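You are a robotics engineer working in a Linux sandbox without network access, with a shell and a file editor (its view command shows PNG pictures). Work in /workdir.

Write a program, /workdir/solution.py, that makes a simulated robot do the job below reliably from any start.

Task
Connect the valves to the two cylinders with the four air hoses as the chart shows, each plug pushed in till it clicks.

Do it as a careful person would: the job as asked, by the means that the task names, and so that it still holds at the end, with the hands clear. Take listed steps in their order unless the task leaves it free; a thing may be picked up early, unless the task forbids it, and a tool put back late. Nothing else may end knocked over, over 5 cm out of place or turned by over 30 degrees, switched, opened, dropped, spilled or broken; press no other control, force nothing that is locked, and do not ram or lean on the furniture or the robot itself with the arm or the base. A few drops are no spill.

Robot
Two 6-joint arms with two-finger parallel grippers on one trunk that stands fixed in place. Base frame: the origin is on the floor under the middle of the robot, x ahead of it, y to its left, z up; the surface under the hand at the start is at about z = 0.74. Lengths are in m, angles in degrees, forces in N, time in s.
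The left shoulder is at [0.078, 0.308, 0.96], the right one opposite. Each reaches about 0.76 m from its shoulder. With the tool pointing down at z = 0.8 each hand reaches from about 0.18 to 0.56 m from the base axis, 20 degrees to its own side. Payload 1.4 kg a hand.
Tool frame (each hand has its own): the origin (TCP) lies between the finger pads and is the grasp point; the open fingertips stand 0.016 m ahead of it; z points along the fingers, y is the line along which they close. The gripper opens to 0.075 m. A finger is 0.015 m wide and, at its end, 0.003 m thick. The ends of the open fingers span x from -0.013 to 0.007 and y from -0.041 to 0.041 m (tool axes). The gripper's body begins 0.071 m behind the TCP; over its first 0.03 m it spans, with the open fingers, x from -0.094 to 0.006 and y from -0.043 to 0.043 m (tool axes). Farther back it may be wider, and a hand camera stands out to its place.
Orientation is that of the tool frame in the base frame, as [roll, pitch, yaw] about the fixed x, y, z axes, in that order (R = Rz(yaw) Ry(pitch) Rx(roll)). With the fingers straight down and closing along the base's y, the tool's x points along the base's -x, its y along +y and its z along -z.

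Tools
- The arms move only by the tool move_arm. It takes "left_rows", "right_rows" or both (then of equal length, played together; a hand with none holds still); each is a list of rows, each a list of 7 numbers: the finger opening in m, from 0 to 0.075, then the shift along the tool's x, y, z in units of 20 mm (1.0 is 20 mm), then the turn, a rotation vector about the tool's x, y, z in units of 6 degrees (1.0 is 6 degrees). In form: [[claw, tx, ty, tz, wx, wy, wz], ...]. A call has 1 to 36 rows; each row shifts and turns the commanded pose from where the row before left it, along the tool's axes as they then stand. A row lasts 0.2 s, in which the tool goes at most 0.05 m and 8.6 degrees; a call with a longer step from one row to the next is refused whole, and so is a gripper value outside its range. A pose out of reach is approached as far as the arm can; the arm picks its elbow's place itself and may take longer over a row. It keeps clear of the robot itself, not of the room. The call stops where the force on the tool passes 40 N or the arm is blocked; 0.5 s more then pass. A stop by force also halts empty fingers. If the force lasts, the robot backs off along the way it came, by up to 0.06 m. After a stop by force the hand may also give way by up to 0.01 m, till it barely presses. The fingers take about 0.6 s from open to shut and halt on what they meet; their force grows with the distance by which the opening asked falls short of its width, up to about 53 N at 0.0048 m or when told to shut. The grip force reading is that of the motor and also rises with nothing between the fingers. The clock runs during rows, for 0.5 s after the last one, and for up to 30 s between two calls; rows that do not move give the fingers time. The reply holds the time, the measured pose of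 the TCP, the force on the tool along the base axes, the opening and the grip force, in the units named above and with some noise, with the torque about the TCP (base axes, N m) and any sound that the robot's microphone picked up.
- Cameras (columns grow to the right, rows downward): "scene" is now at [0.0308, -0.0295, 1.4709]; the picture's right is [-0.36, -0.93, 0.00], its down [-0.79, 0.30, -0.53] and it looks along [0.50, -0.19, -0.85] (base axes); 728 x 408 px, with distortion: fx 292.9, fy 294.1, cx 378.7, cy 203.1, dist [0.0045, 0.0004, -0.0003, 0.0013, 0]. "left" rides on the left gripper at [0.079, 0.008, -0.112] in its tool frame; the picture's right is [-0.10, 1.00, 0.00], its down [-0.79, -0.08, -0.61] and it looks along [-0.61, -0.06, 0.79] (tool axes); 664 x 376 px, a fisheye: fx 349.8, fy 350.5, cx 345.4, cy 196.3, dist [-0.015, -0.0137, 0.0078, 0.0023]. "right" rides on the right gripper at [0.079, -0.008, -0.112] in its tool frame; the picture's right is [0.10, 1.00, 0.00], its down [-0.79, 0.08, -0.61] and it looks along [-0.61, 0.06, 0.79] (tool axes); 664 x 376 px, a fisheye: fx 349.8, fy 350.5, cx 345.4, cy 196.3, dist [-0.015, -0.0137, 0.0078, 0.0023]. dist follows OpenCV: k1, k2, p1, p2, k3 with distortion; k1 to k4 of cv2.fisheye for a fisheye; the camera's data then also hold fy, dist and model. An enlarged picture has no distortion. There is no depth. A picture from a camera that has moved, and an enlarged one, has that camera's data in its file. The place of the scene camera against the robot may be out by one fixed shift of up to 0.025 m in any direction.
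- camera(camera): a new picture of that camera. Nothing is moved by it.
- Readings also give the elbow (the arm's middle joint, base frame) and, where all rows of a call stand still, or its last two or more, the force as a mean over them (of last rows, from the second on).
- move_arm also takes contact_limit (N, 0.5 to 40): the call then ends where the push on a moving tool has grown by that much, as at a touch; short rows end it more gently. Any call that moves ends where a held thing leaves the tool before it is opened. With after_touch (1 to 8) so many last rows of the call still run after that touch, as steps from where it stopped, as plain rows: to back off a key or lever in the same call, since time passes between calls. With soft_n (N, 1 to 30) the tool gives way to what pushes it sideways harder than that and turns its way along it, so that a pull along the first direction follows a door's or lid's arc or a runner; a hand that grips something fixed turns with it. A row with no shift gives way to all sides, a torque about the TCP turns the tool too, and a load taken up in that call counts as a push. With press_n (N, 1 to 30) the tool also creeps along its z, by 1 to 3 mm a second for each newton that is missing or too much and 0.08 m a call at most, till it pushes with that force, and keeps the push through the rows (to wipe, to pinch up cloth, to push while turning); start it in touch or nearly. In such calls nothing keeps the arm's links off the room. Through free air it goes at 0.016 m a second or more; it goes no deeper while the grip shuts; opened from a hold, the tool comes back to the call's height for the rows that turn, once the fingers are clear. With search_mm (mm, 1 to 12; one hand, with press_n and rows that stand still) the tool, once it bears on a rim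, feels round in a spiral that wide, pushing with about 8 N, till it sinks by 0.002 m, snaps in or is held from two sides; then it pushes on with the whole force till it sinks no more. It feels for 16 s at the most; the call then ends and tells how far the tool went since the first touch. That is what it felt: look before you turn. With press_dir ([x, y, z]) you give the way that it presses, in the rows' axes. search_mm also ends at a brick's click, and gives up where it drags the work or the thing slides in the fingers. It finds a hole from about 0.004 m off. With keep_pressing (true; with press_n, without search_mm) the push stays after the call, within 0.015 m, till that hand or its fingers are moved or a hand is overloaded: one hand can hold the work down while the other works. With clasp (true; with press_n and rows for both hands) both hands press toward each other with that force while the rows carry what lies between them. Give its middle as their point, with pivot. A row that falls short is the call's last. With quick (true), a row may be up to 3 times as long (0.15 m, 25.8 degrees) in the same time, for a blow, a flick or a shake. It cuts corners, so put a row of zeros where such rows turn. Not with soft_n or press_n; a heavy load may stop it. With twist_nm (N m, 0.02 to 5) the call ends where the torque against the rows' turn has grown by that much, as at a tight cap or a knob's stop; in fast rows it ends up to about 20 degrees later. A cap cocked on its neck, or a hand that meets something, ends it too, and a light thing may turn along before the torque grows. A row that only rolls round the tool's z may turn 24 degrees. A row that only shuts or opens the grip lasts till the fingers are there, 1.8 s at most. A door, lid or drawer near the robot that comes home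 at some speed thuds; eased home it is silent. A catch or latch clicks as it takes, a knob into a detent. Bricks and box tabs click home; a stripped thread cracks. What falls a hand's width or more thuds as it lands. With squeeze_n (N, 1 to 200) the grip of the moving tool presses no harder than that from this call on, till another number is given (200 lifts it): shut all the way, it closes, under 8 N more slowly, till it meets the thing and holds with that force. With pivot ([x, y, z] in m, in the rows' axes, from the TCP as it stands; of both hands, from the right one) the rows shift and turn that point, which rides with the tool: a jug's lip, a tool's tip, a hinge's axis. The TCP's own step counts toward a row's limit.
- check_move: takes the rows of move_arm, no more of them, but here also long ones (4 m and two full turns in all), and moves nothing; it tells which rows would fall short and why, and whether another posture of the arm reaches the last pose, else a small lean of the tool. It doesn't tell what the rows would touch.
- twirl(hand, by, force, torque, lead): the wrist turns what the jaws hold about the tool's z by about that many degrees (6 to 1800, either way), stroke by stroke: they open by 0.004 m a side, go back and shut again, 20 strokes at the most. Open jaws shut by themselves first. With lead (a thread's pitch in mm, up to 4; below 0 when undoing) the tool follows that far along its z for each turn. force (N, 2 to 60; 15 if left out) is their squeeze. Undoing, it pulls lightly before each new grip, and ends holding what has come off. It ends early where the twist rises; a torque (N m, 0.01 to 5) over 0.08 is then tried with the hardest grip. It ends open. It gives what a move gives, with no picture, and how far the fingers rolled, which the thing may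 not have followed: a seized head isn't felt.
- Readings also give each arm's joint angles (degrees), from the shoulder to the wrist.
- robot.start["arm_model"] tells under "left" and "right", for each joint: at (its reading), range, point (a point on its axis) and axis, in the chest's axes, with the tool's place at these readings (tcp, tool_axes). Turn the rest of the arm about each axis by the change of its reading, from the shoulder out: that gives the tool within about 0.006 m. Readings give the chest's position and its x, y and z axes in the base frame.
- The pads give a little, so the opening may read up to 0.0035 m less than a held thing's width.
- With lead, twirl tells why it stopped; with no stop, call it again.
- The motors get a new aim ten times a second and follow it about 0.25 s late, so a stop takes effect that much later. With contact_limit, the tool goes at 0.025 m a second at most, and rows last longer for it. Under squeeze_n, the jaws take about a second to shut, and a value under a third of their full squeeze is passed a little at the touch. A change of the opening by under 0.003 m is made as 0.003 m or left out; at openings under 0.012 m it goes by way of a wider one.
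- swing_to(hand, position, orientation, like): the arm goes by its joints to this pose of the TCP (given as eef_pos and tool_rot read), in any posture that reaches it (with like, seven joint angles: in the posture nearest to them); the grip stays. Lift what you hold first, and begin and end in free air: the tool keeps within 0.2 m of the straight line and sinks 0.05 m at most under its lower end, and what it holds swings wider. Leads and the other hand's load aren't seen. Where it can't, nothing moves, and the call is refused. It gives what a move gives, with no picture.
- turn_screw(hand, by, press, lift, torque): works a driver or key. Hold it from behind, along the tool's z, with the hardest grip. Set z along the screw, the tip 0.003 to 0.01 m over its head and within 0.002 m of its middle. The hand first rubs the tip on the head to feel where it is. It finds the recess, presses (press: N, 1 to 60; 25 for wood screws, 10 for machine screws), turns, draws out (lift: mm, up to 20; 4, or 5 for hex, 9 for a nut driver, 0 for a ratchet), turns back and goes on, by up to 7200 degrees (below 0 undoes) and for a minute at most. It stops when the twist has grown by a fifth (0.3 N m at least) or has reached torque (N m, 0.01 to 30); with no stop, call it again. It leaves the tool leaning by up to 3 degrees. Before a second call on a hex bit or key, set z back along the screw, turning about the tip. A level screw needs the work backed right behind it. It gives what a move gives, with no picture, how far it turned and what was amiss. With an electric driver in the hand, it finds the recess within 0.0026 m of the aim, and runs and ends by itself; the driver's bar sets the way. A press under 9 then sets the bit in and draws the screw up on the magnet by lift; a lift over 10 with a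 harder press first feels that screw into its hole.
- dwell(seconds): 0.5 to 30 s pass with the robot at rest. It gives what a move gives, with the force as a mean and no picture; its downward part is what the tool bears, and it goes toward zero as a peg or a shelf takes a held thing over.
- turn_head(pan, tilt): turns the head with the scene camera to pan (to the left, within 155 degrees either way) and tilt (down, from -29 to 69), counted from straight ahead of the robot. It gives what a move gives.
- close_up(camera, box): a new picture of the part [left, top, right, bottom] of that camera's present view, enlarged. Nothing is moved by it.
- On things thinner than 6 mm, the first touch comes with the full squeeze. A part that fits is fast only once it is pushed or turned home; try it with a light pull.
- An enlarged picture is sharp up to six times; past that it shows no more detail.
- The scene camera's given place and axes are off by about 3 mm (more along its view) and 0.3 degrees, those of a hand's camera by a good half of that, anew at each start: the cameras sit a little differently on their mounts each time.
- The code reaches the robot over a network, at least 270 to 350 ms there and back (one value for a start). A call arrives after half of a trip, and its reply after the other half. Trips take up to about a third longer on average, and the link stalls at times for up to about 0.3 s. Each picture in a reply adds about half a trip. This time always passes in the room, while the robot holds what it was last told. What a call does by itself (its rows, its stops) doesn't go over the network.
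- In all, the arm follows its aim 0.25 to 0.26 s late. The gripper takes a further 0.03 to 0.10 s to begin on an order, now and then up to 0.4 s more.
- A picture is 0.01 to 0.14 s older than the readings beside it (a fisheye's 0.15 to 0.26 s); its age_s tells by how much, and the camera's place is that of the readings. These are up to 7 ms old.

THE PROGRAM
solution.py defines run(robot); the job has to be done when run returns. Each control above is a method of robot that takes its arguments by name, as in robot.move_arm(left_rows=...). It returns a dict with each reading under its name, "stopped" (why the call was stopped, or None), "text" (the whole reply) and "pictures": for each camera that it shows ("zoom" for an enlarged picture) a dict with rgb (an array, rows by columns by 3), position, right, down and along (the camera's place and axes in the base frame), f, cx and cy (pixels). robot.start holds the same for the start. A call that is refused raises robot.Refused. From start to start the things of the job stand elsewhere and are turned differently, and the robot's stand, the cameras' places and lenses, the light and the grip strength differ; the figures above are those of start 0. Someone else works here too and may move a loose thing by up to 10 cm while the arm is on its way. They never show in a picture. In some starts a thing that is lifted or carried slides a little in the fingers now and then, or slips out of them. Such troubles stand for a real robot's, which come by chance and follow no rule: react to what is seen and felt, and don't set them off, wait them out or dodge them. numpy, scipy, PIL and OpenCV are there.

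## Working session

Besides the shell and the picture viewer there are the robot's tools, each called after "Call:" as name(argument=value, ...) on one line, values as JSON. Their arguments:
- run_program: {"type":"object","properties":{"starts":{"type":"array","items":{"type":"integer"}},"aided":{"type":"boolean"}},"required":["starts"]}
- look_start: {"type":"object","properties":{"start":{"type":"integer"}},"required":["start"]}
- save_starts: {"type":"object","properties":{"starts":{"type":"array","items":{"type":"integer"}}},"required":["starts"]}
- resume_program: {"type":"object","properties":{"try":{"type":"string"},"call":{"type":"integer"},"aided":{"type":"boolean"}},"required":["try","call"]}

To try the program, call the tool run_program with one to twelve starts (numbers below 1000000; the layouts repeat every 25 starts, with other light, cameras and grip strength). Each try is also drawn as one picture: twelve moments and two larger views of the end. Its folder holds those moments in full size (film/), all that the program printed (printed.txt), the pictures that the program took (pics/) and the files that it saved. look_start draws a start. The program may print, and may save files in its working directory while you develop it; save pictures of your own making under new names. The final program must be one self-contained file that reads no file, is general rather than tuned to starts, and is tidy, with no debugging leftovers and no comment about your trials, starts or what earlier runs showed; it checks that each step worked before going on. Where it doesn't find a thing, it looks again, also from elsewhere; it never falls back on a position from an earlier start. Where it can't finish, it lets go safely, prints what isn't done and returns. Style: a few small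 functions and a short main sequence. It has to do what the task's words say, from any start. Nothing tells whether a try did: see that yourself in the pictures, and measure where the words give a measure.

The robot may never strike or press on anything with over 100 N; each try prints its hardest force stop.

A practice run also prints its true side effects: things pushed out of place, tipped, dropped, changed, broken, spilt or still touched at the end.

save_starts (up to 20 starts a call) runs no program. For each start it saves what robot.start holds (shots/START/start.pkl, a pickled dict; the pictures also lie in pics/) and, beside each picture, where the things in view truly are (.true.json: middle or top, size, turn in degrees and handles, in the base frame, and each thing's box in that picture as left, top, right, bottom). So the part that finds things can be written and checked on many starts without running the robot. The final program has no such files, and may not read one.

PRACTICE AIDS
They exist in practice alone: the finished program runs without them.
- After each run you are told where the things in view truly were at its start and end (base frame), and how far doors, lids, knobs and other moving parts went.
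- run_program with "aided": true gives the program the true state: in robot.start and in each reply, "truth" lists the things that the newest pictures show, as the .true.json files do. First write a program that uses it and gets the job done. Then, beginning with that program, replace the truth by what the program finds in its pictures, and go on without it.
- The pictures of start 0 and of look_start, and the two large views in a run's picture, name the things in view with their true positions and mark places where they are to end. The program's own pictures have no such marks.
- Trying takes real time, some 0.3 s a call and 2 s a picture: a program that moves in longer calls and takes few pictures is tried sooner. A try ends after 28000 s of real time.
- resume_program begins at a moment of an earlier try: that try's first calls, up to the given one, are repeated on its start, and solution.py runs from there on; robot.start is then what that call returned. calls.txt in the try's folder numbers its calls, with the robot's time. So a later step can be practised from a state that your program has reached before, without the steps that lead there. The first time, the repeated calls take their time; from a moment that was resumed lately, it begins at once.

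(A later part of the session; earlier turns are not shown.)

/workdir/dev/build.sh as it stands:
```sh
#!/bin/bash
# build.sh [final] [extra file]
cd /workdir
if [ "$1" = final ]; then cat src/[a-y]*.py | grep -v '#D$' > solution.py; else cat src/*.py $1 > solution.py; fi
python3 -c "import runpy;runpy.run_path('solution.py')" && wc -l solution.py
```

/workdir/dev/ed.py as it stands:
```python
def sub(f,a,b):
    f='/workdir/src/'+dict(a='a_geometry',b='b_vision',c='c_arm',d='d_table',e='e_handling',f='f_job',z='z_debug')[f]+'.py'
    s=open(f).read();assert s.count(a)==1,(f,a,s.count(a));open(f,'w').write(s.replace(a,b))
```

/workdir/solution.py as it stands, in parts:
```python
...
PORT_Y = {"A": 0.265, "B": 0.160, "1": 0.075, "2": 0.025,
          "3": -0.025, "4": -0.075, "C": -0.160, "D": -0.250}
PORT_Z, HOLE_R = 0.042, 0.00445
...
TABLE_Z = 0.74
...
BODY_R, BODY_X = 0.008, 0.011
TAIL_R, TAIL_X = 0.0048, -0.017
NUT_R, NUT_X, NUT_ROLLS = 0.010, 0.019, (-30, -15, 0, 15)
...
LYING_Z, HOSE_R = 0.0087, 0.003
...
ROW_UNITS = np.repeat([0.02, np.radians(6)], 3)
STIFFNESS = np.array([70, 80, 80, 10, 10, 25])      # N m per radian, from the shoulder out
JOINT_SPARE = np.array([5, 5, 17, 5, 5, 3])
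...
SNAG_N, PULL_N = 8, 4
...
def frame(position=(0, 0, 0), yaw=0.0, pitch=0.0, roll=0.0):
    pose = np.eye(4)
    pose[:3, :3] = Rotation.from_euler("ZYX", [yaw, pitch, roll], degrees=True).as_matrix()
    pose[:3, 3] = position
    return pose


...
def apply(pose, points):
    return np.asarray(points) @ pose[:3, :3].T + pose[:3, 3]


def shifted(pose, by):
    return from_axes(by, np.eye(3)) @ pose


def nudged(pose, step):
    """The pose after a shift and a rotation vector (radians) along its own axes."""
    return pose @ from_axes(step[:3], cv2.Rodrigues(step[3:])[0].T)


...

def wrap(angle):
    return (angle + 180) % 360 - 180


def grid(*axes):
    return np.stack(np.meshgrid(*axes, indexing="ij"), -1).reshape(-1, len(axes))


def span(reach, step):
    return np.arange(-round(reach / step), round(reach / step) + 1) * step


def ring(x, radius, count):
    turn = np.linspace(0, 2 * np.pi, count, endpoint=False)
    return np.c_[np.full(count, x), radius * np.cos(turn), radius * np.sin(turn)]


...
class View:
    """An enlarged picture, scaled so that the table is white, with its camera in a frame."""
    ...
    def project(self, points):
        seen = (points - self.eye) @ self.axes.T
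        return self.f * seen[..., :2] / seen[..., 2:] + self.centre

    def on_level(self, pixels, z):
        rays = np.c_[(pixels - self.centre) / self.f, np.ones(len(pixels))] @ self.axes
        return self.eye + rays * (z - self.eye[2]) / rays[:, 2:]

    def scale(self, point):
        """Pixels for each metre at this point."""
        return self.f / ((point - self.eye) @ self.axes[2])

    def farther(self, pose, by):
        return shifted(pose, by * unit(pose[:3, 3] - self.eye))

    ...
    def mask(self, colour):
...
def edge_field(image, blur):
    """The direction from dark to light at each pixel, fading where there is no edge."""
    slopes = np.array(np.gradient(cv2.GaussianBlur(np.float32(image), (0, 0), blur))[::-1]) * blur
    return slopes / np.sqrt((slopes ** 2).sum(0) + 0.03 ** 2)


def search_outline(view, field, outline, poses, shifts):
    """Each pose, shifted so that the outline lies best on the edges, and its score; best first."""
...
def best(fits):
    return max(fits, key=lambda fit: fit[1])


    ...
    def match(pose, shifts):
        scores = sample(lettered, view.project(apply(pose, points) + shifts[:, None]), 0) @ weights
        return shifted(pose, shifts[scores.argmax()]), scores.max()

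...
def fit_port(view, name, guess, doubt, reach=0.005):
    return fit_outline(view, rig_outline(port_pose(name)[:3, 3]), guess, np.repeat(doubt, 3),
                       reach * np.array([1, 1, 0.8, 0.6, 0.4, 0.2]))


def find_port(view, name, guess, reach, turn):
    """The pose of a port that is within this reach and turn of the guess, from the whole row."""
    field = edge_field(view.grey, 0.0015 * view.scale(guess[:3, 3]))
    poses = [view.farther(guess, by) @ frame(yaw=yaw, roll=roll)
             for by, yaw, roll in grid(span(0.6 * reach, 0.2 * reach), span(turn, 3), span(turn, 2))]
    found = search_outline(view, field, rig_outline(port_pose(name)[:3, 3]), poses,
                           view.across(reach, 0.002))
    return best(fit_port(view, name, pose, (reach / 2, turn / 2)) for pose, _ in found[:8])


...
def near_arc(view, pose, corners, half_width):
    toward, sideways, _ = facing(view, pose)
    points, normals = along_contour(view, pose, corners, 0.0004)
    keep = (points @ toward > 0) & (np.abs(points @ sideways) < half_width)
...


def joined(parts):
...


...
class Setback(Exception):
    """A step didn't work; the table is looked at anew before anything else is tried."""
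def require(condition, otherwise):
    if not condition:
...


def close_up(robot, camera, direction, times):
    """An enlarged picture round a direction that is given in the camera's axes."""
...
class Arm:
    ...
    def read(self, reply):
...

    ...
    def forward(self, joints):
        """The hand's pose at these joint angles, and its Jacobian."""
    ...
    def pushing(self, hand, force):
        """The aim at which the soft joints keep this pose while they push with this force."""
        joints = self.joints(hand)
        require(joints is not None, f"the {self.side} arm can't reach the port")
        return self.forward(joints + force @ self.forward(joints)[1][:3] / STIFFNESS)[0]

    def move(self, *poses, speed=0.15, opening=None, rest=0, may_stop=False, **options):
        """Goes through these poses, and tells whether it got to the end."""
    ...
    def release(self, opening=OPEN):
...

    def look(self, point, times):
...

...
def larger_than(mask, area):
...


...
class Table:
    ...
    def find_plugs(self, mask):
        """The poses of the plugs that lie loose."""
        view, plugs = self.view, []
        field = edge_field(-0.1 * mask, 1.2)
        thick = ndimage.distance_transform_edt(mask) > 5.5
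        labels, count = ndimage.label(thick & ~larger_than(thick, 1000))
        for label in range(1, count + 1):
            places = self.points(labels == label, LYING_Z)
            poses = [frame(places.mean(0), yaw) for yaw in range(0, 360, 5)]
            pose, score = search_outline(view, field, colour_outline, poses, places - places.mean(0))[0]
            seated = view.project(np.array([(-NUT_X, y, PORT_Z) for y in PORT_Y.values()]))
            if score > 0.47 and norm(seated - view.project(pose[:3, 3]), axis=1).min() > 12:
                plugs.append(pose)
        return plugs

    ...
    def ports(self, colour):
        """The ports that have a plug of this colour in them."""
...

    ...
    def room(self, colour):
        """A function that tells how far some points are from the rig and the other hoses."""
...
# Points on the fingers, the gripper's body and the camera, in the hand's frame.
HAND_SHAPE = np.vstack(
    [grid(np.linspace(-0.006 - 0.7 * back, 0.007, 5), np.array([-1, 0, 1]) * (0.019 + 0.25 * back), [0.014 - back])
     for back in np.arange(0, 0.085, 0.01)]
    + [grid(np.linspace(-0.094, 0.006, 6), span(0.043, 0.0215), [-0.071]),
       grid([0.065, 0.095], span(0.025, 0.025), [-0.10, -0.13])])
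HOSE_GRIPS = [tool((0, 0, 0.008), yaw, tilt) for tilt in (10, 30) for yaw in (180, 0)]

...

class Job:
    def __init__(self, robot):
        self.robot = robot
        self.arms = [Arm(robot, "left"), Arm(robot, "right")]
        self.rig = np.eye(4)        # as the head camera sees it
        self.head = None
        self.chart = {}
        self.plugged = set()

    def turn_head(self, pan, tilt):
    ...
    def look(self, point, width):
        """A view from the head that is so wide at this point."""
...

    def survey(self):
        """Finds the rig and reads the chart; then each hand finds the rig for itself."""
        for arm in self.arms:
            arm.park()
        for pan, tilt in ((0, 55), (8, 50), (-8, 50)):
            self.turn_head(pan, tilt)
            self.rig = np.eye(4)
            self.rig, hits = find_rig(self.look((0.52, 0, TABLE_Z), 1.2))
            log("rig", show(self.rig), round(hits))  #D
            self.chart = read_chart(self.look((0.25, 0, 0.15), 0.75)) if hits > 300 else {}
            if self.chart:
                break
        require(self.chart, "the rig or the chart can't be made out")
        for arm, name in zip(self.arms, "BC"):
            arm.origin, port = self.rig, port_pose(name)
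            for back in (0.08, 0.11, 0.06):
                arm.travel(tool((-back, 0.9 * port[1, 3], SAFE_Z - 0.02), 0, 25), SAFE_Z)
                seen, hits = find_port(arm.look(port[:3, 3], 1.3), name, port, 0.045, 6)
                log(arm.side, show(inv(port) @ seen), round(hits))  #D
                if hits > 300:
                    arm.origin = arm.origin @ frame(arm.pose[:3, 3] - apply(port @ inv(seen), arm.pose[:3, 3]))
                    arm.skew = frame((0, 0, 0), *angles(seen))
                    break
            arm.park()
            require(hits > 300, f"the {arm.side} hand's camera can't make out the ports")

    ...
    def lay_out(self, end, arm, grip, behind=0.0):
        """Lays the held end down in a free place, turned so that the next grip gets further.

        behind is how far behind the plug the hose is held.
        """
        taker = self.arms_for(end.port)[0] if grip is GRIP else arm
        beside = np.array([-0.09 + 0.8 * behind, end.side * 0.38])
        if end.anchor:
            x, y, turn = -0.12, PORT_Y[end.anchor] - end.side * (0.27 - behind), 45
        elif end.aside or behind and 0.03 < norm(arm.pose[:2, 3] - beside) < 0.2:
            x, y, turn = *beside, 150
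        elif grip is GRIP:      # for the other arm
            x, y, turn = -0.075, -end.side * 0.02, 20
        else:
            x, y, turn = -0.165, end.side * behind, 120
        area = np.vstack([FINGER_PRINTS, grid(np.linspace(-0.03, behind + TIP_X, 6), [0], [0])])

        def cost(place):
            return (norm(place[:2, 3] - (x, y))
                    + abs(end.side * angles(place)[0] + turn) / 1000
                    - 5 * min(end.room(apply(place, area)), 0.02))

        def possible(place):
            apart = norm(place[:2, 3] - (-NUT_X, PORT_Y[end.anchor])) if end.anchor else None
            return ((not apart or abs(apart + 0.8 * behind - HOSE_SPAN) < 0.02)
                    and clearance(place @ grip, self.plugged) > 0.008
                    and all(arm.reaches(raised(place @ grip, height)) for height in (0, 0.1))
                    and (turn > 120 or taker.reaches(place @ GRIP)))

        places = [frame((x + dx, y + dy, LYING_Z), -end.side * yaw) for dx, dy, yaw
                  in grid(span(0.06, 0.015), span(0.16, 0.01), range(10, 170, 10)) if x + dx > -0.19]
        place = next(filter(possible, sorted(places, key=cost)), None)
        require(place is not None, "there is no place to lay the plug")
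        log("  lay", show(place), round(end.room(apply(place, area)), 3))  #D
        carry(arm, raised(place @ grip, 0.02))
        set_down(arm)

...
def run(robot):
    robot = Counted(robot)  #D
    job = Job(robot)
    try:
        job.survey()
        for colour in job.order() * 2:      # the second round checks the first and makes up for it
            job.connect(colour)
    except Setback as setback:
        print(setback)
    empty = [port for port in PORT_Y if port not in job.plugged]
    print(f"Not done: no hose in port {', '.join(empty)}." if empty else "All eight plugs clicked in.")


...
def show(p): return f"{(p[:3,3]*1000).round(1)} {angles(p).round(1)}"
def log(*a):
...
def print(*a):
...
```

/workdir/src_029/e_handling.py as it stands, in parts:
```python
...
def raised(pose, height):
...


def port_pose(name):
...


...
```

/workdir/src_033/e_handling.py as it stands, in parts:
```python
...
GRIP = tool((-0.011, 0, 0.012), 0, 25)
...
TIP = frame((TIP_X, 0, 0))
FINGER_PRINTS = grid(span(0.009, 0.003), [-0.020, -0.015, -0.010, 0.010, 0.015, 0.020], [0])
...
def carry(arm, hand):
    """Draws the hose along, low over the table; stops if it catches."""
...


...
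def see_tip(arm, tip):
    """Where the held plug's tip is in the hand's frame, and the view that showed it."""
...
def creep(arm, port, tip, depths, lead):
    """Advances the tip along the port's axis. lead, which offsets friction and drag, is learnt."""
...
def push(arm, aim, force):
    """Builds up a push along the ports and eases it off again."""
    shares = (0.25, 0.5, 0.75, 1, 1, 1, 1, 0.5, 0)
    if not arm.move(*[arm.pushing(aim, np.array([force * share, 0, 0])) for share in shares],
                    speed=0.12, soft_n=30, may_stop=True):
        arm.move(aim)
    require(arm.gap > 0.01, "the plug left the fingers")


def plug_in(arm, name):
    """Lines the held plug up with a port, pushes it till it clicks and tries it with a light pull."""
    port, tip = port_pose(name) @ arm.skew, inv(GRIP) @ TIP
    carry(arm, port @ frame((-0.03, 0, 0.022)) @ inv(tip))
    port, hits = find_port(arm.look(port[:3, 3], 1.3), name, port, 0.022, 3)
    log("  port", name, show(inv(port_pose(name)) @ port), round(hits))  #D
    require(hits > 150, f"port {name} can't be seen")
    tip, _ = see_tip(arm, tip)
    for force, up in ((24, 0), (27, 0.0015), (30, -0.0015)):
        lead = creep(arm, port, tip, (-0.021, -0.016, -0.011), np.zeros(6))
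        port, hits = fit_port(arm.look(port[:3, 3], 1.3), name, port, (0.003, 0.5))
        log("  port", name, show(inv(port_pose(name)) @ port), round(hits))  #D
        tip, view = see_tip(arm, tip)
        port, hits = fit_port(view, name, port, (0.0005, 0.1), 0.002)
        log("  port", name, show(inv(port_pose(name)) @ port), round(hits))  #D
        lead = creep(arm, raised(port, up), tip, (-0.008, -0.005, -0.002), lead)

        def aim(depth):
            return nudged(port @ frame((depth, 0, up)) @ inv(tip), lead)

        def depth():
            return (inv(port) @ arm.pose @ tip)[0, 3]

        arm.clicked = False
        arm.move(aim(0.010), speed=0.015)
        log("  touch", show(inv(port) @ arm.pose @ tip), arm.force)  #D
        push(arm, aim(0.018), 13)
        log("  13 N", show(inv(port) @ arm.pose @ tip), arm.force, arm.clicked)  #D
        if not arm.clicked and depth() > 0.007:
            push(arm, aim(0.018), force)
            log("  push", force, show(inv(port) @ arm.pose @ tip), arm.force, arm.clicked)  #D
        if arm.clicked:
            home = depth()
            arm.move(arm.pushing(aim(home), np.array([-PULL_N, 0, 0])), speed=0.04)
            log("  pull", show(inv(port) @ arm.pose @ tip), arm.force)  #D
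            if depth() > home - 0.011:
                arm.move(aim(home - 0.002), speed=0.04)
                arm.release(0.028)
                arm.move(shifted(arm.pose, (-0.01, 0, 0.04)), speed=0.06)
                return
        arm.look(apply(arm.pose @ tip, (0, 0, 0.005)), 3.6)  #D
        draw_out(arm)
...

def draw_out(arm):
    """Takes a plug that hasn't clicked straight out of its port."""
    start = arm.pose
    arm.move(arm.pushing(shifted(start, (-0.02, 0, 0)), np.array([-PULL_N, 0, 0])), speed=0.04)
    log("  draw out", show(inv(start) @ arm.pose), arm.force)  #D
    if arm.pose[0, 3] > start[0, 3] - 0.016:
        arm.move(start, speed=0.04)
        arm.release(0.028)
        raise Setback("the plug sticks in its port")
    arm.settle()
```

```bash
cd /workdir/dev && python3 - <<'E'
from ed import sub
sub('b','''    blur = 0.001 * view.scale(guess[:3, 3])
    field = edge_field(-0.1 * view.mask(colour), blur) + edge_field(np.sqrt(view.grey), blur / 2)
''','''    mm = 0.001 * view.scale(guess[:3, 3])
    field = edge_field(np.sqrt(view.grey), mm / 2) + edge_field(-0.1 * view.mask(colour), mm) / 2
''')
sub('f','for _ in range(18):','for _ in range(12):')
E
cd /workdir && dev/build.sh final && awk 'length>100 {print FILENAME": "FNR": "length": "$0}' solution.py; python3 -m pyflakes solution.py 2>&1 | head; python3 - <<'E'
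import ast,re
s=open('/workdir/solution.py').read();t=ast.parse(s)
names=set()
for n in ast.walk(t):
    if isinstance(n,(ast.FunctionDef,ast.ClassDef)): names.add(n.name)
    if isinstance(n,ast.Name) and n.id.isupper(): names.add(n.id)
    if isinstance(n,ast.alias): names.add(n.asname or n.name)
print([n for n in names if len(re.findall(r'\b'+n+r'\b',s))<2])
print(sorted([(n.end_lineno-n.lineno+1,n.name) for n in ast.walk(t) if isinstance(n,ast.FunctionDef)])[::-1][:12])
E
```

```text
1060 solution.py
solution.py: 279: 102:     points, weights = (labels[:, None] + around).reshape(-1, 3), np.tile([3, -1, -1, -1], len(labels))
solution.py: 285: 107:     rig, _ = best(match(frame((0.5, 0, TABLE_Z + z), yaw), grid(span(0.12, 0.004), span(0.22, 0.004), [0]))
solution.py: 302: 101:              for by, yaw, roll in grid(span(0.6 * reach, 0.2 * reach), span(turn, 3), span(turn, 2))]
solution.py: 331: 102:     rings = np.vstack([ring(TAIL_X, TAIL_R, 32), ring(-BODY_X, BODY_R, 48), ring(BODY_X, BODY_R, 48)])
solution.py: 335: 102:     keep = (points[:, 0] < BODY_X - 0.001 - 0.005 * abs(slant)) & (np.abs(points @ sideways) > TAIL_R)
solution.py: 336: 104:     return joined([(points[keep], normals[keep]), near_arc(view, pose, ring(BODY_X, NUT_R, 6), 0.0065)])
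solution.py: 391: 101:         line = inks[np.clip(row + slope * (columns - width / 2), 0, height - 1).astype(int), columns]
solution.py: 436: 101:     """One arm. Its methods take and give poses in the frame `origin`, the rig's once it is known."""
solution.py: 483: 102:                 spare = np.degrees(np.minimum(joints - self.limits[:, 0], self.limits[:, 1] - joints))
solution.py: 509: 102:         rows = [[self.opening, *(step / ROW_UNITS).tolist()] for step in steps + [np.zeros(6)] * rest]
solution.py: 554: 101:     points = View({**above, "rgb": np.ones((1, 1, 3))}).on_level(pixels, 0).reshape(height, width, 3)
solution.py: 574: 101:     """A line through the points of a hose, from near this start to the farthest bit that is seen."""
solution.py: 576: 102:     nodes = np.array([points[near].mean(0) for near in cKDTree(points).query_ball_point(cells, 0.01)])
solution.py: 607: 105:             mask = ndimage.binary_propagation(larger_than(mask & (self.view.grey < 0.33), 30), mask=mask)
solution.py: 620: 104:             pose, score = search_outline(view, field, colour_outline, poses, places - places.mean(0))[0]
solution.py: 662: 101:             plugs = [plug for plug in plugs if plug[:3, 3] @ trailing < min(points @ trailing) + 0.1]
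solution.py: 770: 102:     """Lines the held plug up with a port, pushes it till it clicks and tries it with a light pull."""
solution.py: 821: 115:     [grid(np.linspace(-0.006 - 0.7 * back, 0.007, 5), np.array([-1, 0, 1]) * (0.019 + 0.25 * back), [0.014 - back])
solution.py: 858: 101:         return View(close_up(self.robot, "scene", whole.axes @ (point - whole.eye), times), self.rig)
solution.py: 878: 111:                     arm.origin = arm.origin @ frame(arm.pose[:3, 3] - apply(port @ inv(seen), arm.pose[:3, 3]))
solution.py: 938: 101:                   in grid(span(0.06, 0.015), span(0.16, 0.01), range(10, 170, 10)) if x + dx > -0.19]
solution.py: 951: 104:             holds.append((behind - 10 * min(end.room(apply(hold, FINGER_PRINTS)), 0.012), behind, hold))
solution.py: 959: 101:         """Brings a plug that hangs over the table's edge back up: its hose slides round a finger."""
solution.py: 1034: 104:         """Works on a hose step by step, with a look at the table before each, till both ends are in."""
solution.py: 1060: 103:     print(f"Not done: no hose in port {', '.join(empty)}." if empty else "All eight plugs clicked in.")
python3.13: No module named pyflakes
['wrap']
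[(35, 'plug_in'), (35, 'lay_out'), (25, 'fit_outline'), (23, 'survey'), (20, 'find_rig'), (19, 'move'), (18, 'rig_outline'), (18, 'pick_plug'), (17, 'read_chart'), (16, 'connect'), (16, 'advance'), (15, 'outline')]
```

```bash
cd /workdir/dev && python3 - <<'E'
from ed import sub
sub('a','''def wrap(angle):
    return (angle + 180) % 360 - 180


''','')
# ---- b
sub('b','''    points, weights = (labels[:, None] + around).reshape(-1, 3), np.tile([3, -1, -1, -1], len(labels))
''','''    points = (labels[:, None] + around).reshape(-1, 3)
    weights = np.tile([3, -1, -1, -1], len(labels))
''')
sub('b','''    rig, _ = best(match(frame((0.5, 0, TABLE_Z + z), yaw), grid(span(0.12, 0.004), span(0.22, 0.004), [0]))
''','''    anywhere = grid(span(0.12, 0.004), span(0.22, 0.004), [0])
    rig, _ = best(match(frame((0.5, 0, TABLE_Z + z), yaw), anywhere)
''')
sub('b','''    poses = [view.farther(guess, by) @ frame(yaw=yaw, roll=roll)
             for by, yaw, roll in grid(span(0.6 * reach, 0.2 * reach), span(turn, 3), span(turn, 2))]
''','''    poses = [view.farther(guess, by) @ frame(yaw=yaw, roll=roll) for by, yaw, roll
             in grid(span(0.6 * reach, 0.2 * reach), span(turn, 3), span(turn, 2))]
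''')
sub('b','''    rings = np.vstack([ring(TAIL_X, TAIL_R, 32), ring(-BODY_X, BODY_R, 48), ring(BODY_X, BODY_R, 48)])
''','''    rings = np.r_[ring(TAIL_X, TAIL_R, 32), ring(-BODY_X, BODY_R, 48), ring(BODY_X, BODY_R, 48)]
''')
sub('b','''    keep = (points[:, 0] < BODY_X - 0.001 - 0.005 * abs(slant)) & (np.abs(points @ sideways) > TAIL_R)
    return joined([(points[keep], normals[keep]), near_arc(view, pose, ring(BODY_X, NUT_R, 6), 0.0065)])
''','''    clear_of_nut = points[:, 0] < BODY_X - 0.001 - 0.005 * abs(slant)
    keep = clear_of_nut & (np.abs(points @ sideways) > TAIL_R)
    nut = near_arc(view, pose, ring(BODY_X, NUT_R, 6), 0.0065)
    return joined([(points[keep], normals[keep]), nut])
''')
sub('b','''        line = inks[np.clip(row + slope * (columns - width / 2), 0, height - 1).astype(int), columns]
''','''        rows = np.clip(row + slope * (columns - width / 2), 0, height - 1).astype(int)
        line = inks[rows, columns]
''')
# ---- c
sub('c','''    """One arm. Its methods take and give poses in the frame `origin`, the rig's once it is known."""''',
'''    """One arm. It takes and gives poses in the frame `origin`, the rig's once that is known."""''')
sub('c','''                spare = np.degrees(np.minimum(joints - self.limits[:, 0], self.limits[:, 1] - joints))
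                return joints if (spare > JOINT_SPARE).all() else None
''','''                spare = np.minimum(joints - self.limits[:, 0], self.limits[:, 1] - joints)
                return joints if (np.degrees(spare) > JOINT_SPARE).all() else None
''')
sub('c','''        rows = [[self.opening, *(step / ROW_UNITS).tolist()] for step in steps + [np.zeros(6)] * rest]
''','''        steps += [np.zeros(6)] * rest
        rows = [[self.opening, *(step / ROW_UNITS).tolist()] for step in steps]
''')
# ---- d
sub('d','''    points = View({**above, "rgb": np.ones((1, 1, 3))}).on_level(pixels, 0).reshape(height, width, 3)
''','''    blank = View({**above, "rgb": np.ones((1, 1, 3))})
    points = blank.on_level(pixels, 0).reshape(height, width, 3)
''')
sub('d','''    """A line through the points of a hose, from near this start to the farthest bit that is seen."""''',
'''    """A line through the points of a hose, from near this start to the farthest bit in sight."""''')
sub('d','''    nodes = np.array([points[near].mean(0) for near in cKDTree(points).query_ball_point(cells, 0.01)])
''','''    around = cKDTree(points).query_ball_point(cells, 0.01)
    nodes = np.array([points[near].mean(0) for near in around])
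''')
sub('d','''            mask = ndimage.binary_propagation(larger_than(mask & (self.view.grey < 0.33), 30), mask=mask)
''','''            cores = larger_than(mask & (self.view.grey < 0.33), 30)
            mask = ndimage.binary_propagation(cores, mask=mask)
''')
sub('d','''            poses = [frame(places.mean(0), yaw) for yaw in range(0, 360, 5)]
            pose, score = search_outline(view, field, colour_outline, poses, places - places.mean(0))[0]
            seated = view.project(np.array([(-NUT_X, y, PORT_Z) for y in PORT_Y.values()]))
''','''            middle = places.mean(0)
            poses = [frame(middle, yaw) for yaw in range(0, 360, 5)]
            pose, score = search_outline(view, field, colour_outline, poses, places - middle)[0]
''')
sub('d','''        thick = ndimage.distance_transform_edt(mask) > 5.5
''','''        seated = view.project(np.array([(-NUT_X, y, PORT_Z) for y in PORT_Y.values()]))
        thick = ndimage.distance_transform_edt(mask) > 5.5
''')
sub('d','''            plugs = [plug for plug in plugs if plug[:3, 3] @ trailing < min(points @ trailing) + 0.1]
''','''            front = min(points @ trailing)
            plugs = [plug for plug in plugs if plug[:3, 3] @ trailing < front + 0.1]
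''')
# ---- e
s=open('/workdir/src/e_handling.py').read()
a=s.index('def plug_in(');b=s.index('def draw_out(')
draw=s[b:]
new='''def click_in(arm, port, tip, lead, force):
    """Pushes a plug that is lined up, and tells whether it clicked and then held a light pull."""
    def aim(depth):
        return nudged(port @ frame((depth, 0, 0)) @ inv(tip), lead)

    def depth():
        return (inv(port) @ arm.pose @ tip)[0, 3]

    arm.clicked = False
    arm.move(aim(0.010), speed=0.015)
    log("  touch", show(inv(port) @ arm.pose @ tip), arm.force)  #D
    push(arm, aim(0.018), 13)
    log("  13 N", show(inv(port) @ arm.pose @ tip), arm.force, arm.clicked)  #D
    if not arm.clicked and depth() > 0.007:     # the full force only once the stem is in the hole
        push(arm, aim(0.018), force)
        log("  push", force, show(inv(port) @ arm.pose @ tip), arm.force, arm.clicked)  #D
    if not arm.clicked:
        return False
    home = depth()
    arm.move(arm.pushing(aim(home), -PULL_N), speed=0.04)
    log("  pull", show(inv(port) @ arm.pose @ tip), arm.force)  #D
    if depth() < home - 0.011:
        return False
    return arm.move(aim(home - 0.002), speed=0.04)


'''+draw.replace('np.array([-PULL_N, 0, 0])','-PULL_N')+'''def plug_in(arm, name):
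    """Takes the held plug to a port, lines it up, clicks it in and lets go."""
    port, tip = port_pose(name) @ arm.skew, inv(GRIP) @ TIP
    carry(arm, port @ frame((-0.03, 0, 0.022)) @ inv(tip))
    port, hits = find_port(arm.look(port[:3, 3], 1.3), name, port, 0.022, 3)
    log("  port", name, show(inv(port_pose(name)) @ port), round(hits))  #D
    require(hits > 150, f"port {name} can't be seen")
    tip, _ = see_tip(arm, tip)
    for force, up in ((24, 0), (27, 0.0015), (30, -0.0015)):
        lead = creep(arm, port, tip, (-0.021, -0.016, -0.011), np.zeros(6))
        port, _ = fit_port(arm.look(port[:3, 3], 1.3), name, port, (0.003, 0.5))
        log("  port", name, show(inv(port_pose(name)) @ port), round(_))  #D
        tip, view = see_tip(arm, tip)
        port, _ = fit_port(view, name, port, (0.0005, 0.1), 0.002)
        log("  port", name, show(inv(port_pose(name)) @ port), round(_))  #D
        lead = creep(arm, raised(port, up), tip, (-0.008, -0.005, -0.002), lead)
        if click_in(arm, raised(port, up), tip, lead, force):
            arm.release(0.028)
            arm.move(shifted(arm.pose, (-0.01, 0, 0.04)), speed=0.06)
            return
        arm.look(apply(arm.pose @ tip, (0, 0, 0.005)), 3.6)  #D
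        draw_out(arm)
    raise Setback(f"the plug didn't click into port {name}")


'''
open('/workdir/src/e_handling.py','w').write(s[:a]+new)
sub('e','''    if not arm.move(*[arm.pushing(aim, np.array([force * share, 0, 0])) for share in shares],
''','''    if not arm.move(*[arm.pushing(aim, force * share) for share in shares],
''')
sub('c','''        """The aim at which the soft joints keep this pose while they push with this force."""''',
'''        """The aim at which the soft joints keep this pose while they push so hard along x."""''')
sub('c','''joints + force @ self.forward(joints)[1][:3] / STIFFNESS''','''joints + force * self.forward(joints)[1][0] / STIFFNESS''')
# ---- f
sub('f','''HAND_SHAPE = np.vstack(
    [grid(np.linspace(-0.006 - 0.7 * back, 0.007, 5), np.array([-1, 0, 1]) * (0.019 + 0.25 * back), [0.014 - back])
     for back in np.arange(0, 0.085, 0.01)]
    + [grid(np.linspace(-0.094, 0.006, 6), span(0.043, 0.0215), [-0.071]),
       grid([0.065, 0.095], span(0.025, 0.025), [-0.10, -0.13])])
''','''HAND_SHAPE = np.vstack([
    *(grid(np.linspace(-0.006 - 0.7 * back, 0.007, 5), span(1, 1) * (0.019 + 0.25 * back),
           [0.014 - back]) for back in np.arange(0, 0.085, 0.01)),
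    grid(np.linspace(-0.094, 0.006, 6), span(0.043, 0.0215), [-0.071]),
    grid([0.065, 0.095], span(0.025, 0.025), [-0.10, -0.13])])
''')
sub('f','''        return View(close_up(self.robot, "scene", whole.axes @ (point - whole.eye), times), self.rig)
''','''        direction = whole.axes @ (point - whole.eye)
        return View(close_up(self.robot, "scene", direction, times), self.rig)
''')
sub('f','''        """Finds the rig and reads the chart; then each hand finds the rig for itself."""''','''        """Finds the rig and reads the chart, with the head camera."""''')
sub('f','''        require(self.chart, "the rig or the chart can't be made out")
        for arm, name in zip(self.arms, "BC"):
''','''        require(self.chart, "the rig or the chart can't be made out")

    def align_hands(self):
        """Each hand finds the rig with its own camera, as cameras and readings are a little off."""
        for arm, name in zip(self.arms, "BC"):
''')
sub('f','''                    arm.origin = arm.origin @ frame(arm.pose[:3, 3] - apply(port @ inv(seen), arm.pose[:3, 3]))
''','''                    here = arm.pose[:3, 3]
                    arm.origin = self.rig @ frame(here - apply(port @ inv(seen), here))
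''')
sub('f','''        job.survey()
''','''        job.survey()
        job.align_hands()
''')
sub('f','''        places = [frame((x + dx, y + dy, LYING_Z), -end.side * yaw) for dx, dy, yaw
                  in grid(span(0.06, 0.015), span(0.16, 0.01), range(10, 170, 10)) if x + dx > -0.19]
''','''        around = grid(span(0.06, 0.015), span(0.16, 0.01), range(10, 170, 10))
        places = [frame((x + dx, y + dy, LYING_Z), -end.side * yaw) for dx, dy, yaw in around
                  if x + dx > -0.19]
''')
sub('f','''        beside = np.array([-0.09 + 0.8 * behind, end.side * 0.38])
        if end.anchor:
            x, y, turn = -0.12, PORT_Y[end.anchor] - end.side * (0.27 - behind), 45
        elif end.aside or behind and 0.03 < norm(arm.pose[:2, 3] - beside) < 0.2:
            x, y, turn = *beside, 150
        elif grip is GRIP:      # for the other arm
            x, y, turn = -0.075, -end.side * 0.02, 20
        else:
            x, y, turn = -0.165, end.side * behind, 120
''','''        x, y, turn = best_place(end, arm, grip, behind)
''')
sub('f','''class Job:
''','''def best_place(end, arm, grip, behind):
    """Where a held end would best be laid down: x, y and its turn away from the ports."""
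    beside_rig = np.array([-0.09 + 0.8 * behind, end.side * 0.38])
    if end.anchor:
        return -0.12, PORT_Y[end.anchor] - end.side * (0.27 - behind), 45
    if end.aside or behind and 0.03 < norm(arm.pose[:2, 3] - beside_rig) < 0.2:
        return *beside_rig, 150
    if grip is GRIP:        # for the other arm
        return -0.075, -end.side * 0.02, 20
    return -0.165, end.side * behind, 120


class Job:
''')
sub('f','''            holds.append((behind - 10 * min(end.room(apply(hold, FINGER_PRINTS)), 0.012), behind, hold))
''','''            cost = behind - 10 * min(end.room(apply(hold, FINGER_PRINTS)), 0.012)
            holds.append((cost, behind, hold))
''')
sub('f','''        """Brings a plug that hangs over the table's edge back up: its hose slides round a finger."""''',
'''        """Brings up a plug that hangs over the table's edge: its hose slides round a finger."""''')
sub('f','''        """Works on a hose step by step, with a look at the table before each, till both ends are in."""''',
'''        """Works on a hose till both ends are in, with a look at the table before each step."""''')
sub('f','''    empty = [port for port in PORT_Y if port not in job.plugged]
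    print(f"Not done: no hose in port {', '.join(empty)}." if empty else "All eight plugs clicked in.")
''','''    empty = ", ".join(port for port in PORT_Y if port not in job.plugged)
    print(f"Not done: no hose in port {empty}." if empty else "All eight plugs clicked in.")
''')
E
cd /workdir && dev/build.sh final && awk 'length>100 {print FILENAME": "FNR": "length": "$0}' solution.py; dev/build.sh
```

```text
1085 solution.py
1147 solution.py
```

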